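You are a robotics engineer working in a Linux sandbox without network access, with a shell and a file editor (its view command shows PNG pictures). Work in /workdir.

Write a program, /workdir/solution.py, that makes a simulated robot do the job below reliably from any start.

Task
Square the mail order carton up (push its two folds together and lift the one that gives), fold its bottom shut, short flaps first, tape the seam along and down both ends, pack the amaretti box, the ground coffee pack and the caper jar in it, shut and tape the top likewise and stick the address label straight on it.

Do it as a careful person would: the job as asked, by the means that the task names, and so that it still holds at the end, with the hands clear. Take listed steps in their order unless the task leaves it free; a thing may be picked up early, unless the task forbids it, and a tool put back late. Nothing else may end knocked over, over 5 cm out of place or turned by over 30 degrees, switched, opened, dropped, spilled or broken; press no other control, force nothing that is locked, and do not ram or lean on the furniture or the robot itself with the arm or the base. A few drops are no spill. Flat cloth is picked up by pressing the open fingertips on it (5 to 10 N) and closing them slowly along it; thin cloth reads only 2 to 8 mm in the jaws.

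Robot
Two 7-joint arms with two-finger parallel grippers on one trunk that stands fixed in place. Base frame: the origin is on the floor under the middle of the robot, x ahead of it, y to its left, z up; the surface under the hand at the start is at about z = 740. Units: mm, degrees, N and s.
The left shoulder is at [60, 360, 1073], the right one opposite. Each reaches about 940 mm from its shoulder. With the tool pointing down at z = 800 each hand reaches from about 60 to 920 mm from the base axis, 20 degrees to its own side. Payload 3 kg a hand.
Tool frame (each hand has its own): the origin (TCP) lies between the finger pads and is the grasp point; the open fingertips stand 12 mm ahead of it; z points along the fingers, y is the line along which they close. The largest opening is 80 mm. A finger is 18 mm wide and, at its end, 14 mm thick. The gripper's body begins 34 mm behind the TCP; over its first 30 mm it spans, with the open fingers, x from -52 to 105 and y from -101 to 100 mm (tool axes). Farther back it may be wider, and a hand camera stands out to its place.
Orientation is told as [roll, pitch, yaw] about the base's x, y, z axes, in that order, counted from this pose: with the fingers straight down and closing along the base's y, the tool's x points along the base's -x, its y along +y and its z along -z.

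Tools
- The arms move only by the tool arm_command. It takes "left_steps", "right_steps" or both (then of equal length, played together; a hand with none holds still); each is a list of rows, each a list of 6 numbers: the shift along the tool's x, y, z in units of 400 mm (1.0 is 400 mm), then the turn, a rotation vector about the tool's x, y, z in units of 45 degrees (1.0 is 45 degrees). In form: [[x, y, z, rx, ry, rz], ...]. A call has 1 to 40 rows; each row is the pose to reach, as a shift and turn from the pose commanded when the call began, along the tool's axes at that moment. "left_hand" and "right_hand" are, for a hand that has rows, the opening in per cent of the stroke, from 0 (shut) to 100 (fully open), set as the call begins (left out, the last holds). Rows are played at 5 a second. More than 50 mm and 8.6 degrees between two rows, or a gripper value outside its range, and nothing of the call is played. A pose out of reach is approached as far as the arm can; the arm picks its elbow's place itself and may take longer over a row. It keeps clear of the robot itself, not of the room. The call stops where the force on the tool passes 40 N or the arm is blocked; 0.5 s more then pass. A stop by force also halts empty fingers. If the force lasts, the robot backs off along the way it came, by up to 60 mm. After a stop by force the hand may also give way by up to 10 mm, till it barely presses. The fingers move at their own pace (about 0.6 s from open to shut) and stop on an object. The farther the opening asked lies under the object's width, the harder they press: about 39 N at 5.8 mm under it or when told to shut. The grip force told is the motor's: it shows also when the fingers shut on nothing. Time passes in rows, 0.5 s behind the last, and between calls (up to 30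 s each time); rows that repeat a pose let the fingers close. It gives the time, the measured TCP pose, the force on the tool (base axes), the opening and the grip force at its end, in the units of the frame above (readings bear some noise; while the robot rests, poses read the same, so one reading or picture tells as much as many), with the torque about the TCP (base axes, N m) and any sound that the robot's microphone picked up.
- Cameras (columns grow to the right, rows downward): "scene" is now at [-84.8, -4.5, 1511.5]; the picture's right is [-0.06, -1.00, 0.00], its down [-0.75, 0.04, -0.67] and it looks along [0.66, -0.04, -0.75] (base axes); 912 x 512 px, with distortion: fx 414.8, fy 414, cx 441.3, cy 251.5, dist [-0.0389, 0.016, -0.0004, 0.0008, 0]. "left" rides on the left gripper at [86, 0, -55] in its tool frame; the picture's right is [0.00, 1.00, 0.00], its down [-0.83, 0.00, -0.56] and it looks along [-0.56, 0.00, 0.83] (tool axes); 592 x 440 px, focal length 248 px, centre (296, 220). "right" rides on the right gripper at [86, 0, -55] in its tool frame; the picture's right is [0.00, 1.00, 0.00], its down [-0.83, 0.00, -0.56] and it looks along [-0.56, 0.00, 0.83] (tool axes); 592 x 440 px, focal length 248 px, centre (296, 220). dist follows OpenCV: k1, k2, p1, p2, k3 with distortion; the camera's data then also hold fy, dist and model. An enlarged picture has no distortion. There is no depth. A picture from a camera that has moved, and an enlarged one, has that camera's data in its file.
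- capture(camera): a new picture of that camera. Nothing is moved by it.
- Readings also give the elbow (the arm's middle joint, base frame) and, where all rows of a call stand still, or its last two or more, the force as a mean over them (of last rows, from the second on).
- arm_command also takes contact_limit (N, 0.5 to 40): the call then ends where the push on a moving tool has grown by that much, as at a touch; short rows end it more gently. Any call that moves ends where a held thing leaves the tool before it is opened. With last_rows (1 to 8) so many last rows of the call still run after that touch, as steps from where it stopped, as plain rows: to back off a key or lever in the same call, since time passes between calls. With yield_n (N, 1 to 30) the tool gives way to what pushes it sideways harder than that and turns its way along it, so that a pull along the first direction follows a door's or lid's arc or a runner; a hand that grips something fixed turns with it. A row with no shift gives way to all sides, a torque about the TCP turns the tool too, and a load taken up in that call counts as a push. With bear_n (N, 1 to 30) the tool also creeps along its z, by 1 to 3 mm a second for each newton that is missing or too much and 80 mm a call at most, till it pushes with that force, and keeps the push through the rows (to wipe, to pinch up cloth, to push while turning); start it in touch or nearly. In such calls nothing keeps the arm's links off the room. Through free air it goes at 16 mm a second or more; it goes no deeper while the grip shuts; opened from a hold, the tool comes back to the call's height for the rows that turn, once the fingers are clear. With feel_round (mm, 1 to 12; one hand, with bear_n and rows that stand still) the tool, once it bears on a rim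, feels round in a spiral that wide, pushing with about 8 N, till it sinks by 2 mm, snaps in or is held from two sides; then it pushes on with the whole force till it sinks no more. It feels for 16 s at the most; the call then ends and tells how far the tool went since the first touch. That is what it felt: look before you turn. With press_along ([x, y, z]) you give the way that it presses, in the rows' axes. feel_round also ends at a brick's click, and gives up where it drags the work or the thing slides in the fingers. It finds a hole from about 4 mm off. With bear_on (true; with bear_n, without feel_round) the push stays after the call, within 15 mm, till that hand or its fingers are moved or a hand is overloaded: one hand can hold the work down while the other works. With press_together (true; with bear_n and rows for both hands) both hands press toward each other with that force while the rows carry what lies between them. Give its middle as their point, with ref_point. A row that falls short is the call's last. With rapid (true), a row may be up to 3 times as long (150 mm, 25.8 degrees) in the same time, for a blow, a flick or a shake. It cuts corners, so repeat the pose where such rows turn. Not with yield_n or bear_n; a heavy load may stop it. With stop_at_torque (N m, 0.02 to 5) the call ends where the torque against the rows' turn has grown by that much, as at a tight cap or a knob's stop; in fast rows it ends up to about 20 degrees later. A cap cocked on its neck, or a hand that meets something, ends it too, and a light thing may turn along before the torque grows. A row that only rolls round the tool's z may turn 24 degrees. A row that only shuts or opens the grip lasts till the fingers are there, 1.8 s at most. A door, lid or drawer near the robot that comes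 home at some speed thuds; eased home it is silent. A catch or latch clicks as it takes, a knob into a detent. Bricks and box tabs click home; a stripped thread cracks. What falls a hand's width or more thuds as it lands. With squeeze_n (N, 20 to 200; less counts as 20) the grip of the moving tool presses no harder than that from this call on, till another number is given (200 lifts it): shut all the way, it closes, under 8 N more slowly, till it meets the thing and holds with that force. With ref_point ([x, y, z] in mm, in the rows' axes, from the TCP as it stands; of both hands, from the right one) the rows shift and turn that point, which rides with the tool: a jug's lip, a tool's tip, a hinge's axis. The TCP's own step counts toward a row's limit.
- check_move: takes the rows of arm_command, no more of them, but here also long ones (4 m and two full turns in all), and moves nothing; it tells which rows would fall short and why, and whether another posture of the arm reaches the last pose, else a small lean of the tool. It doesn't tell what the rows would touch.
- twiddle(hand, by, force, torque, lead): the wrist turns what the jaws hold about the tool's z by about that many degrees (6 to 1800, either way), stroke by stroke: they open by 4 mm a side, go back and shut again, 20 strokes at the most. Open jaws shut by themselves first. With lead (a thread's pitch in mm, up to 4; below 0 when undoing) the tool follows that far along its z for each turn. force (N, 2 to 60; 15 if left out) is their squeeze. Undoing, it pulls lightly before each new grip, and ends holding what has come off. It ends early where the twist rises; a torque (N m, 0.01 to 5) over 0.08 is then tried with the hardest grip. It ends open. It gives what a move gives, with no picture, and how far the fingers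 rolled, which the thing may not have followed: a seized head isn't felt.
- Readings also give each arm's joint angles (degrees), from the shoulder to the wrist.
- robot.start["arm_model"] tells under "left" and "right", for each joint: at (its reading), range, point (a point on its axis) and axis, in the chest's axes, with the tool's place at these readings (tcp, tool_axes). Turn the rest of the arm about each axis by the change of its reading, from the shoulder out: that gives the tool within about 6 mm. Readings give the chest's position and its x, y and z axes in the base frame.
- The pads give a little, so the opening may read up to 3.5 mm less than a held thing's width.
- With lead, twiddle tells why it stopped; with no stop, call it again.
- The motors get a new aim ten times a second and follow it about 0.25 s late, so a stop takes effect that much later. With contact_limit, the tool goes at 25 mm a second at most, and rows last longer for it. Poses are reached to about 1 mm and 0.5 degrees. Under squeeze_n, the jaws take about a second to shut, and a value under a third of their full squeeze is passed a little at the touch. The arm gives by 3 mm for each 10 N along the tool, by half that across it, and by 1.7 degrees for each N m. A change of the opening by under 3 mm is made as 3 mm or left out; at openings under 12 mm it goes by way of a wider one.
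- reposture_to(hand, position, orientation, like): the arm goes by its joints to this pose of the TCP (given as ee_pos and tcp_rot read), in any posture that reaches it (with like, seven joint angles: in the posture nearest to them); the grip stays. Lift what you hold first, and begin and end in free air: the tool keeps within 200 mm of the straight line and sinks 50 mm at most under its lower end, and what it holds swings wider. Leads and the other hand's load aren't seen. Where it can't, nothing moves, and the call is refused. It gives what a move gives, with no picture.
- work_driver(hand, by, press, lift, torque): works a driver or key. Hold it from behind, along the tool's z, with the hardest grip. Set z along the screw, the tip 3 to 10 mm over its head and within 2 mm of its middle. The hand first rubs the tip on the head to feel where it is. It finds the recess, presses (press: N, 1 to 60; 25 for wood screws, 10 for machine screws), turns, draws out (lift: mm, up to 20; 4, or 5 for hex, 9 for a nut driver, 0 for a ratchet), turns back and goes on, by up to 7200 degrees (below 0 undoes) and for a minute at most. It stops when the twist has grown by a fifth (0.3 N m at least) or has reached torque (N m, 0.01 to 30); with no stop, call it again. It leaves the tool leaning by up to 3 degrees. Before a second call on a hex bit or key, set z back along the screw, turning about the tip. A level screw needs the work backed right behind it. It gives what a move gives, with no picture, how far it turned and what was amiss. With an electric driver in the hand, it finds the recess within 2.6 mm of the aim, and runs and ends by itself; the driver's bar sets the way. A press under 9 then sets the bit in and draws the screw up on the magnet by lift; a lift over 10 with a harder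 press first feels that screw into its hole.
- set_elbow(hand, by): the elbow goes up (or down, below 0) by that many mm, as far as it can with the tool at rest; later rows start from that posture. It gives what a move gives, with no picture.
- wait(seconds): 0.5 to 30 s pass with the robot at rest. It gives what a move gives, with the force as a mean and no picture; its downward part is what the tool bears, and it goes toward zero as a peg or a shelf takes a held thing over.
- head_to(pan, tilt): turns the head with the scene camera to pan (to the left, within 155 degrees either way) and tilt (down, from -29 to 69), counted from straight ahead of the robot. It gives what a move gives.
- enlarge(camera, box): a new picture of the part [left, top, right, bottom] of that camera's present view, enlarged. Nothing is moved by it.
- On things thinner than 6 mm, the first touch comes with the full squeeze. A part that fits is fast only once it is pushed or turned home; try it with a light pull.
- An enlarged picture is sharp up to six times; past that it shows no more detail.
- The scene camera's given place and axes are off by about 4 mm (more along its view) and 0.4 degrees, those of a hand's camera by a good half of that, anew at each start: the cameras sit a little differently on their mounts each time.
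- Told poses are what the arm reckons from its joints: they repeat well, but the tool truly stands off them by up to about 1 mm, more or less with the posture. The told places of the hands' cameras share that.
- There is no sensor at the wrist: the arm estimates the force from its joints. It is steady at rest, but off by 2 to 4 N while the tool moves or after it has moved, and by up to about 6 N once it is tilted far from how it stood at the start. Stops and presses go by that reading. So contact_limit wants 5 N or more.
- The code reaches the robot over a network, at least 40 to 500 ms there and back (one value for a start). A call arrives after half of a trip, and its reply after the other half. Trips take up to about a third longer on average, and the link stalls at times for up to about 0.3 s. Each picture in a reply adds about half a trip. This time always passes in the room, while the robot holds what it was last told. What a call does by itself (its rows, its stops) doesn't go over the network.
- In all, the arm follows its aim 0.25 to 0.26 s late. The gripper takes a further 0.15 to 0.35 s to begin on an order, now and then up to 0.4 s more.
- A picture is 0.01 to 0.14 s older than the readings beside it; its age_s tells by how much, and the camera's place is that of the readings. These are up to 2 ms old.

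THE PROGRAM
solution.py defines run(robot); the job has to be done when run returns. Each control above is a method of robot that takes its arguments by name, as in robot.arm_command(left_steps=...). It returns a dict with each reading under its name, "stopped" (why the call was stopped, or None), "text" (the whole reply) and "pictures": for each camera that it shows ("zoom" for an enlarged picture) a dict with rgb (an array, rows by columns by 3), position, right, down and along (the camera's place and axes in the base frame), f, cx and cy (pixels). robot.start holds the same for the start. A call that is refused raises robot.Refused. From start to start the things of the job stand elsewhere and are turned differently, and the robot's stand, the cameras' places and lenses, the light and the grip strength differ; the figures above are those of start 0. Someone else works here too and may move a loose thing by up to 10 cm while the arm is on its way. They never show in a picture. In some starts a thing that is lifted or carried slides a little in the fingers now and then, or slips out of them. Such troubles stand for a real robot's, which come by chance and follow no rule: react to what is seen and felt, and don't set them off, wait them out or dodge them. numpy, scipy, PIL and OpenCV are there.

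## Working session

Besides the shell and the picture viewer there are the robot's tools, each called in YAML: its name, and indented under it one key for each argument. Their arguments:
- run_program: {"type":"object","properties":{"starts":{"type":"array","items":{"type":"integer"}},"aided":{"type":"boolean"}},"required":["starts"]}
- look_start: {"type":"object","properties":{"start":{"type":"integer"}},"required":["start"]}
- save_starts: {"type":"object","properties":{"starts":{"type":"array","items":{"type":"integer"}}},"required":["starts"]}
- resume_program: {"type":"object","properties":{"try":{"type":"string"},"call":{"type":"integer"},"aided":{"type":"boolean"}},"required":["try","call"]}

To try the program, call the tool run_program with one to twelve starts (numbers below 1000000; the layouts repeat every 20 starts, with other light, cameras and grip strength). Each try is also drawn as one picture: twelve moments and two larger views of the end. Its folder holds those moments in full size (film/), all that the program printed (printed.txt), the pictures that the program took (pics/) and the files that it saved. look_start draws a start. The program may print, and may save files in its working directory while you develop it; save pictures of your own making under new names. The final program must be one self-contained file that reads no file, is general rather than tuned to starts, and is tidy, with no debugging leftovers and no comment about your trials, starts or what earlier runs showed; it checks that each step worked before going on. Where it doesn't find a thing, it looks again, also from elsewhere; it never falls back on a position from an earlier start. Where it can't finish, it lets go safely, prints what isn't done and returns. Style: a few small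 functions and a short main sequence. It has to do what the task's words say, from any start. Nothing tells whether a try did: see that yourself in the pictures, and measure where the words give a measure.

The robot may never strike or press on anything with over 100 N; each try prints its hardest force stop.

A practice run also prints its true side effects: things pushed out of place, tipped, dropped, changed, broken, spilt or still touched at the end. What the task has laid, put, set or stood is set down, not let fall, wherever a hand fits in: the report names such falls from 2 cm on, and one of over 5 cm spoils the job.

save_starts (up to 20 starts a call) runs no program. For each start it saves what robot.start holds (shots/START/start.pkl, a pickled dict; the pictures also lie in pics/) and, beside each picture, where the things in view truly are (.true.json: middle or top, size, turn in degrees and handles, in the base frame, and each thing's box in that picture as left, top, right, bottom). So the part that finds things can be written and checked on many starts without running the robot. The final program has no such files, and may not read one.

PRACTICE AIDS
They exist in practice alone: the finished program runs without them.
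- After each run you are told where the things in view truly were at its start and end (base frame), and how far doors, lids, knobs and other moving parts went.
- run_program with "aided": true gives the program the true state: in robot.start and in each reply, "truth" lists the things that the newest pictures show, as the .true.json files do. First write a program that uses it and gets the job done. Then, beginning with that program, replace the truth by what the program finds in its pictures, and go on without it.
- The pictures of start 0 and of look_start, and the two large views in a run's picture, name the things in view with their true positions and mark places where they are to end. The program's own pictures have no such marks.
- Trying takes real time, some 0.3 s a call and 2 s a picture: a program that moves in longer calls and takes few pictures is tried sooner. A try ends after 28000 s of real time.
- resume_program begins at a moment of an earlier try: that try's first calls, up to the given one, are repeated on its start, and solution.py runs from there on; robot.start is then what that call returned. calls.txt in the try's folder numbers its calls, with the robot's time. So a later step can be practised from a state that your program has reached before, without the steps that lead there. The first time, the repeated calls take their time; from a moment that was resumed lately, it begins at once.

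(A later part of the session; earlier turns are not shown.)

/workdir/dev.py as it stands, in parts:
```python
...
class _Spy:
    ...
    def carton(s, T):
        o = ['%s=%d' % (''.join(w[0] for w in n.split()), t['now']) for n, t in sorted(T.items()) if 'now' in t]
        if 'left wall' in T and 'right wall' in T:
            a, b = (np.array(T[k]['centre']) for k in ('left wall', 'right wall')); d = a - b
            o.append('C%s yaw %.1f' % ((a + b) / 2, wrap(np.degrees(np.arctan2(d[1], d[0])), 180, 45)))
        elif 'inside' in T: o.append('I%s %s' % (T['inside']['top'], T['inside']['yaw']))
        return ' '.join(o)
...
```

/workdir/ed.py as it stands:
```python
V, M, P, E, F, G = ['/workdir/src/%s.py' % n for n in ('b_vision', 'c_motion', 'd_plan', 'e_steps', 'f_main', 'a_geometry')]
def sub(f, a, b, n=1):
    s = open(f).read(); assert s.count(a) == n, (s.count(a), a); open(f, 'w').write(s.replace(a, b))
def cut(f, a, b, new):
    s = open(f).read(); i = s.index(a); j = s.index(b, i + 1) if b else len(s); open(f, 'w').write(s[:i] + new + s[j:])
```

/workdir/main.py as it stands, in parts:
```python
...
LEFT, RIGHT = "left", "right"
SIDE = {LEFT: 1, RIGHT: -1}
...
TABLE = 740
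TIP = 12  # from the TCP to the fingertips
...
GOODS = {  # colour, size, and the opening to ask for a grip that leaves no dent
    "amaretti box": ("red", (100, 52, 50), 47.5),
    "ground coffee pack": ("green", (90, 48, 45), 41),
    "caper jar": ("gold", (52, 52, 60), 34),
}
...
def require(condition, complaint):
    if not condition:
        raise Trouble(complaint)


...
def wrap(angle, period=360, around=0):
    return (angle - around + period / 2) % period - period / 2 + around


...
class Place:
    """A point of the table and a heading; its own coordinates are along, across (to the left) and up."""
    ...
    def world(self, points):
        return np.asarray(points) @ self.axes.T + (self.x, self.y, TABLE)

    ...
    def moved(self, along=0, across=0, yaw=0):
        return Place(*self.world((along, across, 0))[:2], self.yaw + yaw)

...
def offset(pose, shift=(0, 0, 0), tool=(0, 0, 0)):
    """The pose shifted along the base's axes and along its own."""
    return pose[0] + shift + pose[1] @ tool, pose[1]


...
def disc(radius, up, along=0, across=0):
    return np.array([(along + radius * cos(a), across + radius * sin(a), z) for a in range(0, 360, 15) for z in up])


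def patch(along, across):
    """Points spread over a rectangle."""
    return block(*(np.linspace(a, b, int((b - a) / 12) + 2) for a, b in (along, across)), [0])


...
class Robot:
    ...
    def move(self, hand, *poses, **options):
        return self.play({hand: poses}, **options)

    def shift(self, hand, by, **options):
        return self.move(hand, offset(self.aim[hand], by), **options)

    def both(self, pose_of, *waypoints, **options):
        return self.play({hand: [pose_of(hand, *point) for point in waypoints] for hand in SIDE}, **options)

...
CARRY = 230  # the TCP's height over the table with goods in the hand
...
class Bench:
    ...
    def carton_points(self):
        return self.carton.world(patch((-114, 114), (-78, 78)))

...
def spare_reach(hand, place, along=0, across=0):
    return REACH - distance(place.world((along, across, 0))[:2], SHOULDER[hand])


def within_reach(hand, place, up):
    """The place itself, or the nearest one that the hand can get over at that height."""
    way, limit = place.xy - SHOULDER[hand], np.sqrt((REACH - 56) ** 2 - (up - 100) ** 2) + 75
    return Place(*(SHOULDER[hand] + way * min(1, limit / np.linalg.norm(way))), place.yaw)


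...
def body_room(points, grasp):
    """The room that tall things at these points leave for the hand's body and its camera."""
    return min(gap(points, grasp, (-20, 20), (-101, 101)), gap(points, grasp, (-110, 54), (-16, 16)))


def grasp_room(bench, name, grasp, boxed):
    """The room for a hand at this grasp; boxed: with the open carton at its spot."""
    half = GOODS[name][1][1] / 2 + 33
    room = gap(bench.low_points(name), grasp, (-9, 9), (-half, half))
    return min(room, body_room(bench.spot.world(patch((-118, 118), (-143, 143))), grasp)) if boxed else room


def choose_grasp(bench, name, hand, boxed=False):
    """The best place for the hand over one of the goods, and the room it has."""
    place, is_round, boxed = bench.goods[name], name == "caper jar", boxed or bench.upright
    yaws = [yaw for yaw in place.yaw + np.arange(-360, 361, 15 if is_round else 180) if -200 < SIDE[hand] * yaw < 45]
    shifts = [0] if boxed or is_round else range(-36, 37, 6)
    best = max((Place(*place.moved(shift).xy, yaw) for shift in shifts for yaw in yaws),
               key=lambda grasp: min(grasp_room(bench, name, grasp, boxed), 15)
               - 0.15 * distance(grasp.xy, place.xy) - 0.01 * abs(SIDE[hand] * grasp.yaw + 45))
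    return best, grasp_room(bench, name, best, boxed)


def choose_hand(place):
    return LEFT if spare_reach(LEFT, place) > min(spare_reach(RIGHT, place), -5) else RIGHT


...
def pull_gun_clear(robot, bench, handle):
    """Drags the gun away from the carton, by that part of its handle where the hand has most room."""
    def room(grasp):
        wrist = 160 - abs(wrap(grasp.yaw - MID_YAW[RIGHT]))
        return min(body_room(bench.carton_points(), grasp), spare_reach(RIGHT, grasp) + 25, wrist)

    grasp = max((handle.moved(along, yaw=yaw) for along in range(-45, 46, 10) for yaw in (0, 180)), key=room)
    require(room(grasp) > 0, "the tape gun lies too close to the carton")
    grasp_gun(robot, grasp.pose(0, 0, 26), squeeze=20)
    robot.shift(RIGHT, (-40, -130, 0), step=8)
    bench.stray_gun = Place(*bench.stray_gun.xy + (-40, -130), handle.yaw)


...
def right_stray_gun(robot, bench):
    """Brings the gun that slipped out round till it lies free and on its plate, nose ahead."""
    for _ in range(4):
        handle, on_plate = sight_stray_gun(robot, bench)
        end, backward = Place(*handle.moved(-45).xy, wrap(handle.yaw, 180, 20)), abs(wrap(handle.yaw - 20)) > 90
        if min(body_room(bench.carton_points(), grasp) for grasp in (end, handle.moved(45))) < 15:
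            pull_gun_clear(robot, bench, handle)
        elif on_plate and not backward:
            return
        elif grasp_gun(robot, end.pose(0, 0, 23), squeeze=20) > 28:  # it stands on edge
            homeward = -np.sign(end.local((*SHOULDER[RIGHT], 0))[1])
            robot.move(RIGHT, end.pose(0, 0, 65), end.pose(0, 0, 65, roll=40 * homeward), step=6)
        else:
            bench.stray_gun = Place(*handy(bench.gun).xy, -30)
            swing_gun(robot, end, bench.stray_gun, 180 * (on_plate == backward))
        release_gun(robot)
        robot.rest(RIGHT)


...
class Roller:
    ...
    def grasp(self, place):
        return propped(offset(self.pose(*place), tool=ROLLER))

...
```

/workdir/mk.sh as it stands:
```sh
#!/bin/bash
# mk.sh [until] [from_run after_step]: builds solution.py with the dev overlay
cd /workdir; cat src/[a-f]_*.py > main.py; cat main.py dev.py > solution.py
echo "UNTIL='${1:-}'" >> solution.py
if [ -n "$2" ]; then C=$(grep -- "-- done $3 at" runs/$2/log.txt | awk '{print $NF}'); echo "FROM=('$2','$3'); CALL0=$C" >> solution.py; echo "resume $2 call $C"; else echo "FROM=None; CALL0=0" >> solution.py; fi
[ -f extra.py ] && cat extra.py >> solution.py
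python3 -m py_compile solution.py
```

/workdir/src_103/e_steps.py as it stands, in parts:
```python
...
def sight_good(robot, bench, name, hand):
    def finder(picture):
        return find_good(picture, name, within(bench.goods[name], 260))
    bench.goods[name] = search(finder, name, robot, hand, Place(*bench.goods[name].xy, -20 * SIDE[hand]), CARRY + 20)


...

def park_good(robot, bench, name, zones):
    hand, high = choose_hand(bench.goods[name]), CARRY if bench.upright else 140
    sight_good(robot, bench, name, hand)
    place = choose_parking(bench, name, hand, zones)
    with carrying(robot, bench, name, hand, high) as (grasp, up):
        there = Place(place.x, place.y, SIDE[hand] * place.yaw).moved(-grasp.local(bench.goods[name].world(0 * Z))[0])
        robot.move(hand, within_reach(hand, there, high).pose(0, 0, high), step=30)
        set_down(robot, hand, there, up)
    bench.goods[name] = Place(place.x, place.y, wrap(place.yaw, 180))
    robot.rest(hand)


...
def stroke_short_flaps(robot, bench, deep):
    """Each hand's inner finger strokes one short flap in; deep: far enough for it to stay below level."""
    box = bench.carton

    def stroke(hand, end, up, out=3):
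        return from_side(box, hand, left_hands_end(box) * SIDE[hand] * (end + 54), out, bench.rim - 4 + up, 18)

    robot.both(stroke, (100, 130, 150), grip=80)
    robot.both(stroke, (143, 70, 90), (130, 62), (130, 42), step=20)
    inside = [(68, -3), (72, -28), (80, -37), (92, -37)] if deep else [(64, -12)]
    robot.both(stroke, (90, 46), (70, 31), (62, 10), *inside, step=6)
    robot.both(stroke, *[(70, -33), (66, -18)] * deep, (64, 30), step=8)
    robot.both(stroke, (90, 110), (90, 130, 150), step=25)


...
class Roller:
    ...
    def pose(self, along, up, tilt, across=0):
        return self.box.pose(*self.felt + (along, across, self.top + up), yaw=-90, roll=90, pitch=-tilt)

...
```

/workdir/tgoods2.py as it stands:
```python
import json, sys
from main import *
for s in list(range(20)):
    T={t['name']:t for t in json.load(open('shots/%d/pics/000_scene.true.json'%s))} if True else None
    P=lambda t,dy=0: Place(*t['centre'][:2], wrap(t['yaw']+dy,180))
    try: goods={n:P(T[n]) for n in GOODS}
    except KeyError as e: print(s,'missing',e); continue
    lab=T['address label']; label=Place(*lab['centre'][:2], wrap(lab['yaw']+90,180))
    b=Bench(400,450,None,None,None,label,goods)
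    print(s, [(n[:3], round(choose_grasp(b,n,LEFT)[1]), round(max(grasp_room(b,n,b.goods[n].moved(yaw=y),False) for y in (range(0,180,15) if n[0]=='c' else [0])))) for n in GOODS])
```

```bash
cd /workdir && head -c 300 shots/0/pics/000_scene.true.json; echo; sed -i "s/T={t\['name'\]:t for t in json.load(open('shots\/%d\/pics\/000_scene.true.json'%s))} if True else None/T={t['name']:t for c in ('scene','left','right') for t in json.load(open('shots\/%d\/pics\/000_%s.true.json'%(s,c)))['things']}/" tgoods2.py; python3 tgoods2.py
```

```text
{"time_s": 0.0, "things": [{"name": "amaretti box", "centre": [455.0, 7.0, 765.0], "size": [100.0, 52.0, 50.0], "yaw": 80.0, "tilt": 0, "foot_top_z": [740.0, 790.0], "box": [397, 277, 446, 313]}, {"name": "mail order carton inside", "top": [608.0, -127.0, 818.0], "size": [208.0, 138.0], "yaw": -147.
0 [('ama', 54, 54), ('gro', 47, 47), ('cap', 67, 67)]
1 [('ama', 4, -9), ('gro', 79, 79), ('cap', 90, 90)]
2 [('ama', 13, 13), ('gro', 13, -3), ('cap', 88, 99)]
3 [('ama', 14, 3), ('gro', 14, 13), ('cap', 59, 70)]
4 [('ama', 34, 34), ('gro', 22, 22), ('cap', 26, 42)]
5 [('ama', 131, 131), ('gro', 64, 64), ('cap', 16, 43)]
6 [('ama', 118, 118), ('gro', 69, 69), ('cap', 59, 65)]
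7 [('ama', 59, 59), ('gro', 25, 25), ('cap', 24, 53)]
8 [('ama', 56, 56), ('gro', 22, 22), ('cap', 68, 82)]
9 [('ama', 85, 85), ('gro', 60, 60), ('cap', 20, 23)]
10 [('ama', 67, 67), ('gro', 96, 96), ('cap', 35, 44)]
11 [('ama', 41, 41), ('gro', 18, 18), ('cap', 28, 40)]
12 [('ama', 110, 110), ('gro', 67, 67), ('cap', 118, 168)]
13 [('ama', 16, 12), ('gro', 19, 19), ('cap', 17, 48)]
14 [('ama', 28, 28), ('gro', 11, -2), ('cap', 17, 45)]
15 [('ama', 51, 51), ('gro', 90, 90), ('cap', 22, 60)]
16 [('ama', 43, 43), ('gro', 15, 10), ('cap', 34, 62)]
17 [('ama', 17, -4), ('gro', 50, 50), ('cap', 29, 56)]
18 [('ama', 89, 89), ('gro', 23, 23), ('cap', 110, 128)]
19 [('ama', 69, 69), ('gro', 57, 57), ('cap', 24, 59)]
```

```bash
cd /workdir && python3 - <<'EOF'
from ed import *
sub(P, '''def choose_grasp(bench, name, hand, boxed=False):
    """The best place for the hand over one of the goods, and the room it has."""
    place, is_round, boxed = bench.goods[name], name == "caper jar", boxed or bench.upright
    yaws = [yaw for yaw in place.yaw + np.arange(-360, 361, 15 if is_round else 180) if -200 < SIDE[hand] * yaw < 45]
''', '''def wrist_yaws(hand, yaw, period=180):
    """Those of the yaws that come to the same which the hand can take."""
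    return [turned for turned in yaw + np.arange(-360, 361, period) if -200 < SIDE[hand] * turned < 45]


def choose_grasp(bench, name, hand, boxed=False):
    """The best place for the hand over one of the goods, and the room it has."""
    place, is_round, boxed = bench.goods[name], name == "caper jar", boxed or bench.upright
    yaws = wrist_yaws(hand, place.yaw, 15 if is_round else 180)
''')
sub(E, '''def park_good(robot, bench, name, zones):
    hand, high = choose_hand(bench.goods[name]), CARRY if bench.upright else 140
    sight_good(robot, bench, name, hand)
''', '''def draw_good_free(robot, bench, name, hand):
    """Presses on one of the goods and slides it out of a place where the fingers can't get round it."""
    def room(way):
        end = Place(*start.xy + way[:2], start.yaw)
        return min(grasp_room(bench, name, end, bench.upright), spare_reach(hand, end) + 30, end.x - bench.front - 40)

    start, up = bench.goods[name], GOODS[name][1][2] + TIP
    way = max(disc(55, [0]), key=room)
    press = max((Place(*start.xy, yaw) for yaw in wrist_yaws(hand, start.yaw + 90)),
                key=lambda place: min(body_room(bench.carton_points(), place), 90))
    robot.move(hand, within_reach(hand, press, CARRY).pose(0, 0, CARRY), press.pose(0, 0, up + 40), grip=30)
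    robot.move(hand, press.pose(0, 0, up - 2), step=4, contact_limit=6)
    require(robot.aim[hand][0][2] < TABLE + up + 5, f"something is in the way of the {name}")
    robot.move(hand, *[robot.aim[hand]] * 5, offset(robot.aim[hand], way), step=5, bear_n=6)
    robot.shift(hand, 70 * Z, step=12)
    sight_good(robot, bench, name, hand)


def park_good(robot, bench, name, zones):
    hand, high = choose_hand(bench.goods[name]), CARRY if bench.upright else 140
    sight_good(robot, bench, name, hand)
    if choose_grasp(bench, name, hand)[1] < -3 and name != "caper jar":
        draw_good_free(robot, bench, name, hand)
''')
sub(E, '''    robot.both(stroke, (143, 70, 90), (130, 62), (130, 42), step=20)
''', '''    robot.both(stroke, (143 if deep else 130, 70, 90), (130, 62), (130, 42), step=20)
''')
EOF
git diff 2>/dev/null | head -0; diff <(grep -n "robot.both(stroke" src_095/e_steps.py) <(grep -n "robot.both(stroke" src/e_steps.py); grep -n "stroke_short" runs/095_start108/log.txt | tail -5 | cut -c1-220; grep -n "== fold_top" runs/095_start108/log.txt runs/09*_start*8/log.txt runs/08*_start*8/log.txt
```

```text
1,5c1,5
< 248:    robot.both(stroke, (100, 130, 150), grip=80)
< 249:    robot.both(stroke, (130, 70, 90), (130, 62), (130, 42), step=20)
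< 251:    robot.both(stroke, (90, 46), (70, 31), (62, 10), *inside, step=6)
< 252:    robot.both(stroke, *[(70, -33), (66, -18)] * deep, (64, 30), step=8)
< 253:    robot.both(stroke, (90, 110), (90, 130, 150), step=25)
---
> 270:    robot.both(stroke, (100, 130, 150), grip=80)
> 271:    robot.both(stroke, (143 if deep else 130, 70, 90), (130, 62), (130, 42), step=20)
> 273:    robot.both(stroke, (90, 46), (70, 31), (62, 10), *inside, step=6)
> 274:    robot.both(stroke, *[(70, -33), (66, -18)] * deep, (64, 30), step=8)
> 275:    robot.both(stroke, (90, 110), (90, 130, 150), step=25)
427:[314] stroke_short_flaps:995 t=672 l p[437.6   8.6 990.5] r[  0 -18 -76] F[ 0.6  1.8 -1.1] T[-18  11  23] o80.2 g0 e1394 | r p[ 807.3 -218.6  990.2] r[  0 -18 104] F[-0.2 -1.6  1.2] T[30  0  4] o80.2 g0 e1226  
428:[315] stroke_short_flaps:996 t=675 l p[ 443.7 -142.   902.9] r[  0 -18 -76] F[0.2 1.9 0.3] T[-25   2  24] o80.2 g0 e1334 | r p[801.3 -68.1 901.4] r[  0 -18 104] F[-0.7 -1.6  1. ] T[44 -2  3] o80.2 g0 e1159  
429:[316] stroke_short_flaps:998 t=679 l p[ 508.1 -126.6  852.8] r[  0 -18 -76] F[-0.4  0.5  7.2] T[ 4 -4 34] o79.8 g0 e1296 | r p[737.9 -85.1 853.2] r[  0 -18 104] F[-0.4 -1.5  8.6] T[-7 -7 14] o79.8 g0 e1227  
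430:[317] stroke_short_flaps:999 t=682 l p[ 505.3 -124.8  885.3] r[ -1 -18 -76] F[-1.2  0.2 -1.3] T[-12  -7  -1] o79.8 g0 e1313 | r p[738.3 -81.7 883.5] r[  0 -18 104] F[-2.3 -0.2  2.7] T[ 17 -24 -10] o80.2 g0 e1239  
431:[318] stroke_short_flaps:1000 t=684 l p[446.7  12.  989.6] r[  0 -18 -77] F[ 0.1  1.2 -0.1] T[-17 -14  20] o80.2 g0 e1393 | r p[ 797.6 -220.7  989.4] r[  0 -18 104] F[-0.8 -0.5  2. ] T[ 18 -13  -6] o80.2 g0 e1243  
runs/095_start108/log.txt:423:== fold_top
runs/095_start108/log.txt:423:== fold_top
runs/095_start118/log.txt:430:== fold_top
runs/084_start48/log.txt:449:== fold_top
runs/088_start68/log.txt:410:== fold_top
runs/088_start78/log.txt:432:== fold_top
```

```bash
cd /workdir && python3 - <<'EOF'
from ed import *
sub(E, '''    robot.shift(RIGHT, (-40, -130, 0), step=8)
    bench.stray_gun = Place(*bench.stray_gun.xy + (-40, -130), handle.yaw)
''', '''    way = within_reach(RIGHT, Place(*grasp.xy, bench.carton.yaw).moved(0, -130), 26).xy - grasp.xy
    robot.shift(RIGHT, np.r_[way, 0], step=8)
    bench.stray_gun = Place(*bench.stray_gun.xy + way, handle.yaw)
''')
sub(E, '''        if min(body_room(bench.carton_points(), grasp) for grasp in (end, handle.moved(45))) < 15:
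            pull_gun_clear(robot, bench, handle)
        elif on_plate and not backward:
            return
''', '''        rear_room, front_room = (body_room(bench.carton_points(), grasp) for grasp in (end, handle.moved(45)))
        if on_plate and not backward and front_room > 15:
            return
        if rear_room < 15:
            pull_gun_clear(robot, bench, handle)
''')
EOF
./mk.sh; python3 - <<'EOF'
from main import *
c=Place(543.5,-195.5,21.8); pts=c.world(patch((-114,114),(-78,78))); h=Place(736.8,-110.4,259.2)
end=Place(*h.moved(-45).xy, wrap(h.yaw,180,20))
print(body_room(pts,end), body_room(pts,h.moved(45)), spare_reach(RIGHT,end))
EOF
sed -n '/^def right_stray_gun/,/^def take_gun/p' main.py
```

```text
25.892524437089257 -15.993743053858633 29.437613989000397
def right_stray_gun(robot, bench):
    """Brings the gun that slipped out round till it lies free and on its plate, nose ahead."""
    for _ in range(4):
        handle, on_plate = sight_stray_gun(robot, bench)
        end, backward = Place(*handle.moved(-45).xy, wrap(handle.yaw, 180, 20)), abs(wrap(handle.yaw - 20)) > 90
        rear_room, front_room = (body_room(bench.carton_points(), grasp) for grasp in (end, handle.moved(45)))
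        if on_plate and not backward and front_room > 15:
            return
        if rear_room < 15:
            pull_gun_clear(robot, bench, handle)
        elif grasp_gun(robot, end.pose(0, 0, 23), squeeze=20) > 28:  # it stands on edge
            homeward = -np.sign(end.local((*SHOULDER[RIGHT], 0))[1])
            robot.move(RIGHT, end.pose(0, 0, 65), end.pose(0, 0, 65, roll=40 * homeward), step=6)
        else:
            bench.stray_gun = Place(*handy(bench.gun).xy, -30)
            swing_gun(robot, end, bench.stray_gun, 180 * (on_plate == backward))
        release_gun(robot)
        robot.rest(RIGHT)


def take_gun(robot, bench):
```

```bash
cd /workdir && grep -n "^\[38[0-7]\]" runs/103_start117/log.txt | cut -c1-100; cat > extra.py <<'EOF'
CALL0=386
_DO=DO
def DO(step, robot, bench):
    if step.__name__=='tape_top': bench.stray_gun=Place(610,-416)
    _DO(step, robot, bench)
EOF
./mk.sh tape_top 103_start117 slide_to_taping_place
```

```text
507:[380] picture scene bbf=90 btf=86 bw=92 fbf=90 ftf=86 lbf=89 ltf=89 lw=87 rbf=89 rtf=89 I[541.0,
508:[381] let_go:509 t=986 l p[ 480.2 -220.9  874.5] r[ 0  0 22] F[ 1.3 -2.7  6. ] T[  9  -6 -12] o4
509:[382] let_go:510 t=988 l p[ 479.2 -219.3  927.6] r[ 0  0 22] F[ 0.2 -1.9  0.1] T[19 -2 -1] o45.0
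510:[383] let_go:509 t=991 r p[ 610.3 -416.2 1075. ] r[ 63  55 -10] F[-3.   0.9  2. ] T[  4 -10 -48]
511:[384] let_go:510 t=993 r p[ 620.1 -458.3 1102.2] r[ 63  55 -10] F[-3.  2.  1.] T[  7  -1 -51] o1
512:[385] rest:498 t=998 l p[ 450.9  418.5 1100.2] r[0 0 0] F[ 1.6 -2.2  0.3] T[ 21   6 -19] o45.0 g
513:[386] rest:498 t=1003 r p[ 450.4 -560.3 1099.9] r[0 0 0] F[-0.3  0.6 -0.2] T[  3  31 -10] o12.0 
514:[387] search:586 t=1004 r p[ 540.4 -416.3 1019.3] r[0 0 0] F[-0.3 -0.1 -0.3] T[13  4  4] o12.0 g
resume 103_start117 call 358
```

resume_program:
  try: "103_start117"
  call: 386
  aided: true

```text
start 117: the program ran to its end; ended at 1298 s after 126 calls; force stops 0; side effects: amaretti box was let fall 3 cm into its place; ground coffee pack was let fall 3 cm into its place; picture: runs/104_start117/film.png
truly, at the start (base frame, mm): mail order carton middle [565.0, -227.0, 742.0], turned -71.0 degrees; amaretti box middle [486.0, 65.0, 765.0], turned 100.0 degrees; mail order carton inside top [518.0, -243.0, 818.0], turned -71.0 degrees; ground coffee pack middle [514.0, 263.0, 762.0], turned 57.0 degrees; caper jar middle [637.0, 212.0, 770.0], turned -33.0 degrees; address label middle [602.0, 64.0, 815.0], turned -120.0 degrees; mail order carton left bottom flap middle [469.0, -222.0, 748.0], turned to 0.0 degrees (shut 90.0, open 0.0); mail order carton front bottom flap middle [476.0, -257.0, 742.0], turned to 0.0 degrees (shut 90.0, open 0.0); mail order carton left wall middle [554.0, -194.0, 748.0], turned to 2.0 degrees (shut 90.0, open 0.0); mail order carton back bottom flap middle [524.0, -399.0, 751.0], turned to 0.0 degrees (shut 90.0, open 0.0); mail order carton left top flap middle [639.0, -165.0, 748.0], turned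 to 0.0 degrees (shut 90.0, open 0.0); mail order carton back wall middle [613.0, -369.0, 751.0], turned to 178.0 degrees (shut 90.0, open 0.0); label feeder middle [625.0, 51.0, 777.0], turned -120.0 degrees; mail order carton front top flap middle [654.0, -197.0, 742.0], turned to 0.0 degrees (shut 90.0, open 0.0); mail order carton back top flap middle [702.0, -339.0, 751.0], turned to 0.0 degrees (shut 90.0, open 0.0); red tape gun middle [628.0, -569.0, 769.0], turned 32.0 degrees
truly, at the end (base frame, mm): mail order carton middle [495.0, -114.0, 797.0], turned 29.0 degrees; amaretti box middle [479.0, -192.0, 772.0], turned 29.0 degrees; mail order carton inside top [532.0, -181.0, 748.0], turned 29.0 degrees; ground coffee pack middle [576.0, -137.0, 770.0], turned -151.0 degrees; caper jar middle [565.0, -219.0, 773.0], turned -51.0 degrees; address label middle [602.0, 64.0, 815.0], turned -120.0 degrees; mail order carton right top flap middle [600.0, -145.0, 849.0], turned to 90.0 degrees (shut 90.0, open 0.0); mail order carton back top flap middle [557.0, -212.0, 853.0], turned to 90.2 degrees (shut 90.0, open 0.0); mail order carton front top flap middle [514.0, -148.0, 853.0], turned to 90.3 degrees (shut 90.0, open 0.0); mail order carton right wall middle [633.0, -125.0, 797.0], turned to 87.5 degrees (shut 90.0, open 0.0); mail order carton left top flap middle [470.0, -215.0, 849.0], turned to 90.0 degrees (shut 90.0, open 0.0); mail order carton back wall middle [576.0, -245.0, 797.0], turned to 92.5 degrees (shut 90.0, open 0.0); label feeder middle [625.0, 51.0, 777.0], turned -120.0 degrees; mail order carton front bottom flap middle [514.0, -148.0, 742.0], turned to 90.0 degrees (shut 90.0, open 0.0); mail order carton left wall middle [438.0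, -235.0, 797.0], turned to 87.5 degrees (shut 90.0, open 0.0); mail order carton left bottom flap middle [470.0, -215.0, 745.0], turned to 89.7 degrees (shut 90.0, open 0.0)
truly, parts that move: mail order carton left bottom flap turns from 90 (shut) to 0 (open) degrees: 0 at the start, 0 to 172 on the way, 89.7 at the end; mail order carton front bottom flap turns from 90 (shut) to 0 (open) degrees: 0 at the start, -2.2 to 90.4 on the way, 90 at the end; mail order carton left wall turns from 90 (shut) to 0 (open) degrees: 2 at the start, 2 to 97.6 on the way, 87.5 at the end; mail order carton back bottom flap turns from 90 (shut) to 0 (open) degrees: 0 at the start, -11.8 to 90.4 on the way, 90 at the end; mail order carton left top flap turns from 90 (shut) to 0 (open) degrees: 0 at the start, -1.6 to 111.4 on the way, 90 at the end; mail order carton back wall turns from 90 (shut) to 0 (open) degrees: 178 at the start, 82.4 to 178 on the way, 92.5 at the end; mail order carton front top flap turns from 90 (shut) to 0 (open) degrees: 0 at the start, -106.1 to 90.3 on the way, 90.3 at the end; mail order carton back top flap turns from 90 (shut) to 0 (open) degrees: 0 at the start, -104.2 to 90.3 on the way, 90.2 at the end
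reached tape_top call 512
clock 1297.1 real 388 s
```

```bash
cd /workdir && grep -n "^\[27[2-9]\]" runs/103_start120/log.txt | cut -c1-100; cat > extra.py <<'EOF'
CALL0=278
_DO=DO
def DO(step, robot, bench):
    if step.__name__=='pack_goods':
        del bench.goods['amaretti box']; bench.goods['ground coffee pack']=Place(562,94,72)
    _DO(step, robot, bench)
EOF
./mk.sh pack_goods 103_start120 splay_top; grep -v "rest\|let_go\|shows\|push\|picture" runs/104_start117/log.txt | head -40 | cut -c1-150 | tail -25
```

```text
377:[272] picture scene bbf=90 fbf=90 ftf=-53 lbf=89 ltf=0 lw=87 rbf=89 rtf=0 rw=87 C[ 547. -170.  7
378:[273] let_go:509 t=617 l p[561.9  93.8 780. ] r[   0    0 -108] F[-0.8  1.3 -0.5] T[-8 -7 15] o5
379:[274] let_go:510 t=618 l p[562.3  94.1 840.1] r[   0    0 -108] F[-0.7  0.  -0.9] T[ 6 -1 20] o5
380:[275] let_go:509 t=622 r p[ 450.2 -560.9 1099.6] r[0 0 0] F[ 2.  -1.1 -1.2] T[12  5 -6] o52.1 g0
381:[276] let_go:510 t=624 r p[ 449.8 -560.6 1160. ] r[0 0 0] F[ 1.1 -0.9 -2.9] T[ 5 10 -6] o52.1 g0
382:[277] rest:498 t=628 l p[ 450.8  420.6 1098.4] r[0 0 0] F[-0.4  0.6  0. ] T[-10  -1   4] o53.3 g
383:[278] rest:498 t=630 r p[ 450.  -561.  1099.6] r[0 0 0] F[ 0.7 -0.8 -2.3] T[-1 -9  4] o52.1 g0 e
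384:[279] search:586 t=633 l p[561.7  96.2 989.6] r[  0   0 -20] F[-0.4  0.7 -0.9] T[-21 -14  -1] o5
resume 103_start120 call 239
[405] swing_gun:1167 t=1060 r p[ 396.4 -451.5  927.7] r[  0  30 150] F[-3.4  0.  -0.1] T[-16   4  -3] o22.1 g18 e1391  
[406] swing_gun:1167 t=1066 r p[ 506.3 -514.9  770.8] r[  0  30 150] F[-2.7  1.6  5. ] T[-21  11  10] o22.1 g18 e1316  
[407] release_gun:1149 t=1070 r p[ 506.2 -515.   770.6] r[  0  30 150] F[-2.7 -0.5  0.6] T[ 26 -24   0] o52.0 g0 e1316  
[408] release_gun:1150 t=1071 r p[ 506.3 -514.9  828.3] r[  0  30 150] F[-1.7  0.3 -0.5] T[  8 -19  -8] o52.0 g0 e1347  
[410] search:589 t=1080 r p[ 568.5 -532.7 1020.1] r[  0   0 -30] F[0.3 0.7 0.1] T[ -2  20 -10] o52.0 g0 e1387  
   saw tape gun (568.5 -552.4 -31.0) True err -80.5 28.6 -0.0 match 0.78
[412] search:589 t=1082 r p[ 582.9 -560.9 1019.8] r[  0   0 -31] F[-1.2  1.   0.1] T[-6  5 -2] o52.0 g0 e1380  
   saw tape gun (569.8 -551.0 -31.2) True err -79.2 30.0 -0.2 match 0.72
[414] search:589 t=1086 r p[ 493.9 -215.1 1137. ] r[ 0  0 22] F[-0.5  0.6 -0.1] T[ 9 30  4] o52.0 g0 e1398  
   saw carton (536.0 -181.8 29.1) [91.5 80.4 46.9]  match 0.97
[417] hold_long_flaps:1260 t=1095 l p[ 474.2 -214.6  939. ] r[ 0  0 29] F[ 2.6 -2.2 -0.8] T[22 19 20] o80.1 g0 e1277 [ 38  37  20  86 -14  58  91] 
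[418] hold_long_flaps:1261 t=1097 l p[ 474.2 -214.6  938.9] r[ 0  0 29] F[ 2.5 -2.2 -1. ] T[20 15 19] o80.1 g0 e1277 [ 38  37  20  86 -14  58  91] 
[419] hold_long_flaps:1262 t=1098 l p[ 474.3 -215.2  910.3] r[ 0  0 29] F[ 1.8 -0.1  0.1] T[-3 -3  3] o80.1 g0 e1267 [ 39  40  20  87 -15  56  92] 
[420] hold_long_flaps:1265 t=1100 l p[ 474.5 -214.8  906.4] r[ 0  0 29] F[ 0.8 -0.3  0.2] T[-13  -5   5] o61.6 g0 e1266 [ 39  40  19  87 -15  55  92] 
[421] hold_long_flaps:1265 t=1102 l p[ 474.8 -215.2  899.3] r[ 0  0 29] F[ 0.7 -0.7  2.9] T[16 -2 -2] o51.0 g0 e1263 [ 39  40  19  88 -15  54  92] 
[422] hold_long_flaps:1265 t=1104 l p[ 474.7 -215.6  888.2] r[ 0  0 29] F[ 1.7 -0.6  5.1] T[16 18 -5] o42.9 g0 e1257 [ 39  42  19  87 -15  54  92] 
[423] hold_long_flaps:1265 t=1106 l p[ 474.6 -215.4  878.5] r[ 0  0 29] F[-0.6 -0.1  6.5] T[ 22   1 -13] o35.6 g0 e1253 [ 39  42  19  87 -16  53  92] 
[424] hold_long_flaps:1265 t=1107 l p[ 474.8 -216.   867.6] r[ 0  0 29] F[-0.1 -0.8 10.2] T[ 15 -15  -5] o32.0 g0 e1247 [ 40  44  18  87 -16  52  92] 
[425] hold_long_flaps:1266 t=1111 r p[ 645.9 -314.  1041.4] r[  0   0 119] F[-0.3  0.6 -1.3] T[10  8 -1] o52.0 g0 e1372 [  26    9  -22  112    4   60
   held at (540.0 -181.5 29.0) match 0.93
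[427] search:589 t=1118 r p[ 610.3 -574.7 1019.1] r[  0   0 -31] F[-0.3  1.1 -0.5] T[ 9 27 -4] o52.0 g0 e1365  
   saw tape gun (649.9 -581.1 -31.5)  err 0.9 -0.1 -0.5 match 0.68
[429] grasp_gun:1141 t=1120 r p[ 607.5 -573.4  828. ] r[  0 -18 -32] F[-1.6  1.2 -0.1] T[-9  5  5] o58.0 g0 e1310  
[430] grasp_gun:1142 t=1124 r p[ 606.7 -572.9  768.4] r[  0 -18 -32] F[-1.5  0.9  0. ] T[20 -2 11] o58.0 g0 e1275  
[431] grasp_gun:1143 t=1127 r p[ 607.  -573.   767.8] r[  0 -18 -32] F[-1.6  0.1  0.1] T[ 32  16 -21] o22.1 g23 e1275  
```

resume_program:
  try: "103_start120"
  call: 278
  aided: true

```text
start 120: the program ran to its end; ended at 772 s after 61 calls; force stops 0; side effects: amaretti box was let fall 3 cm into its place; picture: runs/105_start120/film.png
truly, at the start (base frame, mm): amaretti box middle [455.0, 7.0, 765.0], turned 80.0 degrees; mail order carton inside top [608.0, -127.0, 818.0], turned -147.0 degrees; ground coffee pack middle [563.0, 95.0, 762.0], turned -106.0 degrees; caper jar middle [456.0, 168.0, 770.0], turned 99.0 degrees; address label middle [725.0, 44.0, 815.0], turned -100.0 degrees; mail order carton back wall middle [510.0, -251.0, 751.0], turned to 178.0 degrees (shut 90.0, open 0.0); mail order carton back top flap middle [561.0, -329.0, 751.0], turned to 0.0 degrees (shut 90.0, open 0.0); mail order carton back bottom flap middle [458.0, -173.0, 751.0], turned to 0.0 degrees (shut 90.0, open 0.0); mail order carton left wall middle [664.0, -149.0, 748.0], turned to 2.0 degrees (shut 90.0, open 0.0); mail order carton front top flap middle [687.0, -247.0, 742.0], turned to 0.0 degrees (shut 90.0, open 0.0); mail order carton left top flap middle [714.0, -224.0, 748.0], turned to 0.0 degrees (shut 90.0, open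 0.0); mail order carton front bottom flap middle [583.0, -90.0, 742.0], turned to 0.0 degrees (shut 90.0, open 0.0); mail order carton right bottom flap middle [431.0, -195.0, 744.0], turned to -0.0 degrees (shut 90.0, open 0.0); mail order carton left bottom flap middle [615.0, -74.0, 748.0], turned to 0.0 degrees (shut 90.0, open 0.0); label feeder middle [751.0, 40.0, 777.0], turned -100.0 degrees; red tape gun middle [632.0, -575.0, 769.0], turned 22.0 degrees
truly, at the end (base frame, mm): mail order carton middle [529.0, -97.0, 797.0], turned 13.0 degrees; amaretti box middle [495.0, -169.0, 772.0], turned 14.0 degrees; mail order carton inside top [547.0, -171.0, 748.0], turned 13.0 degrees; ground coffee pack middle [601.0, -143.0, 770.0], turned 13.0 degrees; caper jar middle [565.0, -217.0, 773.0], turned 64.0 degrees; address label middle [725.0, 44.0, 815.0], turned -100.0 degrees; mail order carton back top flap middle [577.0, -274.0, 876.0], turned to -53.0 degrees (shut 90.0, open 0.0); red tape gun middle [632.0, -574.0, 769.0], turned 21.0 degrees; mail order carton left top flap middle [441.0, -197.0, 887.0], turned to -0.3 degrees (shut 90.0, open 0.0)
truly, parts that move: mail order carton back wall turns from 90 (shut) to 0 (open) degrees: 178 at the start, 45 to 178 on the way, 92.4 at the end; mail order carton back top flap turns from 90 (shut) to 0 (open) degrees: 0 at the start, -104.7 to 1.2 on the way, -53 at the end; mail order carton back bottom flap turns from 90 (shut) to 0 (open) degrees: 0 at the start, -12 to 90.2 on the way, 90 at the end; mail order carton left wall turns from 90 (shut) to 0 (open) degrees: 2 at the start, 2 to 135 on the way, 87.6 at the end; mail order carton front top flap turns from 90 (shut) to 0 (open)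 degrees: 0 at the start, -104.7 to 2.4 on the way, -52.9 at the end; mail order carton left top flap turns from 90 (shut) to 0 (open) degrees: 0 at the start, -1.9 to 0.2 on the way, -0.3 at the end; mail order carton front bottom flap turns from 90 (shut) to 0 (open) degrees: 0 at the start, -2.1 to 90.3 on the way, 90 at the end; mail order carton right bottom flap turns from 90 (shut) to 0 (open) degrees: -0 at the start, -0 to 171.6 on the way, 89.7 at the end
reached pack_goods call 339
clock 771.9 real 151 s
```

```bash
cd /workdir && head -32 runs/105_start120/log.txt | grep -v "rest\|shows" | cut -c1-170
```

```text
== pack_goods
[280] search:589 t=634 l p[562.1  95.6 990.8] r[  0   0 -20] F[-1.6 -0.6  0.1] T[  7 -14   2] o53.3 g0 e1373  
[281] picture left btf=-52 fbf=90 ftf=-53 lbf=89 ltf=0 lw=87 rbf=89 rtf=0 rw=87 C[ 547. -170.  797.] yaw 12.9 
   saw ground coffee pack (656.9 81.6 71.5)  err 0.9 0.6 -0.5 match 0.92
[282] search:589 t=636 l p[657.3  83.3 989.5] r[  0   0 -20] F[-1.1  0.8 -0.6] T[-15 -19  -2] o53.3 g0 e1328  
[283] picture left btf=-52 bw=92 fbf=90 ftf=-53 ltf=0 rbf=89 rtf=0 rw=87 I[544.0, -171.0, 748.0] 13.0 
   saw ground coffee pack (658.5 81.2 70.8)  err 2.5 0.2 -1.2 match 0.95
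[284] draw_good_free:827 t=643 l p[658.7  82.1 835.9] r[  0   0 161] F[-1.2  1.8  0.9] T[-24  -8   6] o30.4 g0 e1251  
[285] draw_good_free:828 t=646 l p[658.3  81.5 797. ] r[  0   0 161] F[-0.7  0.3 -0.1] T[-6 -7  5] o30.4 g0 e1230  stopped in row 11 (left hand): the force on the tool ch
[286] draw_good_free:830 t=650 l p[611.3 108.3 796.8] r[  0   0 161] F[-1.7 -0.9  8.3] T[18 -4 22] o30.4 g0 e1264  
[287] draw_good_free:831 t=652 l p[610.4 109.4 863.6] r[  0   0 161] F[ 0.6  0.7 -1.2] T[-4  6  6] o30.4 g0 e1298  
[288] search:589 t=658 l p[658.5  81.1 990. ] r[  0   0 -20] F[-0.8  0.8 -0.6] T[-15  12   4] o30.4 g0 e1328  
[289] picture left btf=-52 bw=92 fbf=90 ftf=-53 ltf=0 rbf=89 rtf=0 rw=87 I[544.0, -171.0, 748.0] 13.0 
   saw ground coffee pack (611.1 108.0 70.6)  err 2.1 1.0 -0.4 match 0.97
[290] pick_good:776 t=662 l p[609.9 107.8 865. ] r[   0    0 -110] F[-0.4  0.5  0.6] T[-11   2   8] o64.5 g0 e1315  
[291] picture left bbf=90 btf=-52 bw=92 fbf=90 ftf=-53 lbf=89 ltf=0 lw=87 rw=87 C[ 547. -170.  797.] yaw 12.9 
[292] pick_good:784 t=663 l p[607.4 106.9 830.8] r[   0    0 -109] F[-1.1  0.6 -0.3] T[-6 -3  8] o64.5 g0 e1299  
[293] pick_good:785 t=666 l p[607.3 107.4 786.2] r[   0    0 -109] F[-1.2  1.2  0.8] T[ -3 -14  -3] o64.5 g0 e1276  
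[294] pick_good:787 t=669 l p[607.4 107.4 785.4] r[   0    0 -109] F[-2.9  1.3  4.2] T[13 10 10] o47.1 g17 e1276  
[295] carrying:805 t=670 l p[606.8 107.7 815. ] r[   0    0 -109] F[-1.2  0.1 -1.3] T[  1 -21   0] o47.1 g16 e1292  
[296] carrying:806 t=672 l p[606.8 107.4 970.2] r[   0    0 -109] F[-1.   2.3 -3. ] T[-27 -12  -5] o47.1 g17 e1353  
[297] park_good:843 t=676 l p[579.2 190.4 969.6] r[0 0 0] F[ 0.4  0.3 -1.6] T[-9  0  1] o47.1 g17 e1376  
[298] set_down:793 t=678 l p[580.2 190.1 801.3] r[0 0 0] F[-1.   0.  -1.6] T[-10 -10   6] o47.1 g17 e1316  
[299] set_down:794 t=679 l p[580.1 189.9 785.9] r[0 0 0] F[-0.6  0.8 -0.8] T[ 2  8 11] o47.1 g17 e1307  
[300] set_down:795 t=682 l p[580.2 189.9 785.5] r[0 0 0] F[-0.7  0.1  2.3] T[-1  0 11] o59.2 g0 e1306  
[301] set_down:796 t=684 l p[579.8 190.4 855.6] r[0 0 0] F[-0.6  1.5 -0.2] T[-13   2  13] o59.2 g0 e1341  
[304] search:589 t=693 r p[ 493.6 -184.5 1136.1] r[ 0  0 13] F[1.3 0.2 0. ] T[-10  20 -18] o52.1 g0 e1399  
[305] picture right bbf=90 btf=-52 bw=92 fbf=90 ftf=-53 lbf=89 ltf=0 lw=87 rtf=0 rw=87 C[ 547. -170.  797.] yaw 12.9 
```

```bash
cd /workdir && rm -f extra.py && ./mk.sh && awk 'length>120' main.py
```

```text
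(no output)
```

run_program:
  starts: [108,127,128,129,130,131,132,133,134,135,136,137]
  aided: true

```text
start 108: the program ran to its end; ended at 1048 s after 482 calls; force stops 0; side effects: amaretti box was let fall 3 cm into its place; ground coffee pack was let fall 2 cm into its place; picture: runs/106_start108/film.png
truly, at the start (base frame, mm): mail order carton middle [657.0, -198.0, 742.0], turned -85.0 degrees; amaretti box middle [659.0, 48.0, 765.0], turned -64.0 degrees; mail order carton inside top [607.0, -203.0, 818.0], turned -85.0 degrees; ground coffee pack middle [708.0, 192.0, 762.0], turned -97.0 degrees; caper jar middle [599.0, 250.0, 770.0], turned -39.0 degrees; address label middle [829.0, 116.0, 815.0], turned -104.0 degrees; mail order carton front bottom flap middle [563.0, -207.0, 742.0], turned to 0.0 degrees (shut 90.0, open 0.0); mail order carton left bottom flap middle [564.0, -172.0, 748.0], turned to 0.0 degrees (shut 90.0, open 0.0); mail order carton back bottom flap middle [577.0, -356.0, 751.0], turned to 0.0 degrees (shut 90.0, open 0.0); mail order carton left wall middle [653.0, -163.0, 748.0], turned to 2.0 degrees (shut 90.0, open 0.0); mail order carton back wall middle [671.0, -347.0, 751.0], turned to 178.0 degrees (shut 90.0, open 0.0); mail order carton left top flap middle [743.0, -155.0, 748.0], turned to 0.0 degrees (shut 90.0, open 0.0); mail order carton front top flap middle [750.0, -189.0, 742.0], turned to 0.0 degrees (shut 90.0, open 0.0); mail order carton back top flap middle [764.0, -339.0, 751.0], turned to 0.0 degrees (shut 90.0, open 0.0); label feeder middle [855.0, 110.0, 777.0], turned -104.0 degrees
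truly, at the end (base frame, mm): mail order carton middle [595.0, -124.0, 797.0], turned 15.0 degrees; amaretti box middle [562.0, -198.0, 772.0], turned -165.0 degrees; mail order carton inside top [615.0, -198.0, 748.0], turned 15.0 degrees; ground coffee pack middle [667.0, -167.0, 770.0], turned 15.0 degrees; caper jar middle [631.0, -244.0, 773.0], turned -62.0 degrees; address label middle [608.0, -161.0, 855.0], turned -75.0 degrees; mail order carton left top flap middle [546.0, -215.0, 849.0], turned to 89.9 degrees (shut 90.0, open 0.0); mail order carton back top flap middle [631.0, -234.0, 853.0], turned to 90.1 degrees (shut 90.0, open 0.0)
truly, parts that move: mail order carton front bottom flap turns from 90 (shut) to 0 (open) degrees: 0 at the start, -2.1 to 90.3 on the way, 90 at the end; mail order carton left bottom flap turns from 90 (shut) to 0 (open) degrees: 0 at the start, 0 to 172 on the way, 89.7 at the end; mail order carton back bottom flap turns from 90 (shut) to 0 (open) degrees: 0 at the start, -18.5 to 90.3 on the way, 90 at the end; mail order carton left wall turns from 90 (shut) to 0 (open) degrees: 2 at the start, 2 to 135 on the way, 87.5 at the end; mail order carton back wall turns from 90 (shut) to 0 (open) degrees: 178 at the start, 45 to 178 on the way, 92.5 at the end; mail order carton left top flap turns from 90 (shut) to 0 (open) degrees: 0 at the start, -1.6 to 113.2 on the way, 89.9 at the end; mail order carton front top flap turns from 90 (shut) to 0 (open) degrees: 0 at the start, -105.8 to 90.3 on the way, 90.2 at the end; mail order carton back top flap turns from 90 (shut) to 0 (open) degrees: 0 at the start, -104.4 to 90.3 on the way, 90.1 at the end
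reached stick_label call 482
clock 1047.6 real 1586 s

start 127: the program ran to its end; ended at 1357 s after 598 calls; force stops 0; side effects: none; picture: runs/106_start127/film.png
truly, at the start (base frame, mm): amaretti box middle [533.0, 12.0, 765.0], turned -36.0 degrees; mail order carton inside top [596.0, -191.0, 818.0], turned -105.0 degrees; ground coffee pack middle [675.0, 82.0, 762.0], turned -115.0 degrees; caper jar middle [771.0, 145.0, 770.0], turned -119.0 degrees; address label middle [791.0, -21.0, 815.0], turned -81.0 degrees; mail order carton back bottom flap middle [515.0, -324.0, 751.0], turned to 0.0 degrees (shut 90.0, open 0.0); mail order carton back wall middle [606.0, -348.0, 751.0], turned to 178.0 degrees (shut 90.0, open 0.0); mail order carton back top flap middle [696.0, -372.0, 751.0], turned to 0.0 degrees (shut 90.0, open 0.0); mail order carton front bottom flap middle [553.0, -179.0, 742.0], turned to 0.0 degrees (shut 90.0, open 0.0); mail order carton left bottom flap middle [566.0, -146.0, 748.0], turned to 0.0 degrees (shut 90.0, open 0.0); mail order carton left wall middle [653.0, -169.0, 748.0], turned to 2.0 degrees (shut 90.0, open 0.0); mail order carton front top flap middle [734.0, -227.0, 742.0], turned to 0.0 degrees (shut 90.0, open 0.0); mail order carton left top flap middle [740.0, -192.0, 748.0], turned to 0.0 degrees (shut 90.0, open 0.0); water globe middle [690.0, 760.0, 788.0], turned -90.0 degrees; red tape gun middle [740.0, -589.0, 769.0], turned 6.0 degrees; shower tray middle [560.0, 880.0, 749.0], turned -90.0 degrees
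truly, at the end (base frame, mm): mail order carton middle [581.0, -219.0, 797.0], turned 22.0 degrees; amaretti box middle [559.0, -296.0, 772.0], turned -157.0 degrees; ground coffee pack middle [658.0, -253.0, 770.0], turned 22.0 degrees; caper jar middle [635.0, -325.0, 773.0], turned -136.0 degrees; address label middle [595.0, -257.0, 855.0], turned -68.0 degrees; mail order carton left top flap middle [544.0, -315.0, 849.0], turned to 89.8 degrees (shut 90.0, open 0.0); mail order carton left wall middle [509.0, -331.0, 797.0], turned to 87.6 degrees (shut 90.0, open 0.0); mail order carton back top flap middle [630.0, -323.0, 853.0], turned to 90.0 degrees (shut 90.0, open 0.0); mail order carton back wall middle [644.0, -359.0, 797.0], turned to 92.4 degrees (shut 90.0, open 0.0); mail order carton front top flap middle [595.0, -254.0, 853.0], turned to 90.1 degrees (shut 90.0, open 0.0); mail order carton left bottom flap middle [544.0, -315.0, 745.0], turned to 89.7 degrees (shut 90.0, open 0.0)
truly, parts that move: mail order carton back bottom flap turns from 90 (shut) to 0 (open) degrees: 0 at the start, -12.1 to 90 on the way, 90 at the end; mail order carton back wall turns from 90 (shut) to 0 (open) degrees: 178 at the start, 45 to 178 on the way, 92.4 at the end; mail order carton back top flap turns from 90 (shut) to 0 (open) degrees: 0 at the start, -104.8 to 90.2 on the way, 90 at the end; mail order carton front bottom flap turns from 90 (shut) to 0 (open) degrees: 0 at the start, -2.1 to 90 on the way, 90 at the end; mail order carton left bottom flap turns from 90 (shut) to 0 (open) degrees: 0 at the start, -0.2 to 169.4 on the way, 89.7 at the end; mail order carton left wall turns from 90 (shut) to 0 (open) degrees: 2 at the start, 2 to 135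 on the way, 87.6 at the end; mail order carton front top flap turns from 90 (shut) to 0 (open) degrees: 0 at the start, -104.5 to 90.2 on the way, 90.1 at the end; mail order carton left top flap turns from 90 (shut) to 0 (open) degrees: 0 at the start, -1.5 to 114.8 on the way, 89.8 at the end
tape_bottom: the arm was stopped: stopped in row 19 (right hand): the held thing left the tool; the commanded pose is now the measured one
reached stick_label call 598
clock 1356.6 real 2044 s

start 128: the program ran to its end; ended at 1045 s after 482 calls; force stops 0; side effects: ground coffee pack was let fall 3 cm into its place; picture: runs/106_start128/film.png
truly, at the start (base frame, mm): mail order carton middle [656.0, -198.0, 742.0], turned -85.0 degrees; amaretti box middle [659.0, 48.0, 765.0], turned -64.0 degrees; mail order carton inside top [607.0, -203.0, 818.0], turned -85.0 degrees; ground coffee pack middle [708.0, 191.0, 762.0], turned -97.0 degrees; caper jar middle [599.0, 250.0, 770.0], turned -39.0 degrees; address label middle [829.0, 116.0, 815.0], turned -104.0 degrees; mail order carton left bottom flap middle [564.0, -172.0, 748.0], turned to 0.0 degrees (shut 90.0, open 0.0); mail order carton front bottom flap middle [563.0, -207.0, 742.0], turned to 0.0 degrees (shut 90.0, open 0.0); mail order carton back bottom flap middle [577.0, -356.0, 751.0], turned to 0.0 degrees (shut 90.0, open 0.0); mail order carton left wall middle [653.0, -163.0, 748.0], turned to 2.0 degrees (shut 90.0, open 0.0); mail order carton back wall middle [670.0, -348.0, 751.0], turned to 178.0 degrees (shut 90.0, open 0.0); label feeder middle [855.0, 109.0, 777.0], turned -104.0 degrees; mail order carton left top flap middle [743.0, -155.0, 748.0],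 turned to 0.0 degrees (shut 90.0, open 0.0); mail order carton front top flap middle [750.0, -190.0, 742.0], turned to 0.0 degrees (shut 90.0, open 0.0); mail order carton back top flap middle [764.0, -339.0, 751.0], turned to 0.0 degrees (shut 90.0, open 0.0)
truly, at the end (base frame, mm): mail order carton middle [599.0, -126.0, 797.0], turned 15.0 degrees; amaretti box middle [564.0, -202.0, 772.0], turned -165.0 degrees; mail order carton inside top [618.0, -200.0, 748.0], turned 15.0 degrees; ground coffee pack middle [670.0, -170.0, 770.0], turned 14.0 degrees; caper jar middle [638.0, -242.0, 773.0], turned -69.0 degrees; address label middle [606.0, -164.0, 855.0], turned -75.0 degrees; mail order carton left top flap middle [550.0, -216.0, 849.0], turned to 89.7 degrees (shut 90.0, open 0.0); mail order carton back top flap middle [634.0, -236.0, 853.0], turned to 89.9 degrees (shut 90.0, open 0.0)
truly, parts that move: mail order carton left bottom flap turns from 90 (shut) to 0 (open) degrees: 0 at the start, -0.1 to 171.8 on the way, 89.7 at the end; mail order carton front bottom flap turns from 90 (shut) to 0 (open) degrees: 0 at the start, -2.2 to 90.3 on the way, 90 at the end; mail order carton back bottom flap turns from 90 (shut) to 0 (open) degrees: 0 at the start, -12.2 to 90.2 on the way, 90 at the end; mail order carton left wall turns from 90 (shut) to 0 (open) degrees: 2 at the start, 2 to 104.1 on the way, 87.5 at the end; mail order carton back wall turns from 90 (shut) to 0 (open) degrees: 178 at the start, 75.9 to 178 on the way, 92.5 at the end; mail order carton left top flap turns from 90 (shut) to 0 (open) degrees: 0 at the start, -1.5 to 109.7 on the way, 89.7 at the end; mail order carton front top flap turns from 90 (shut) to 0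 (open) degrees: 0 at the start, -104.2 to 90.1 on the way, 90 at the end; mail order carton back top flap turns from 90 (shut) to 0 (open) degrees: 0 at the start, -102.8 to 90.1 on the way, 89.9 at the end
reached stick_label call 482
clock 1045.0 real 1543 s

start 129: the program ran to its end; ended at 429 s after 187 calls; force stops 0; side effects: none; picture: runs/106_start129/film.png
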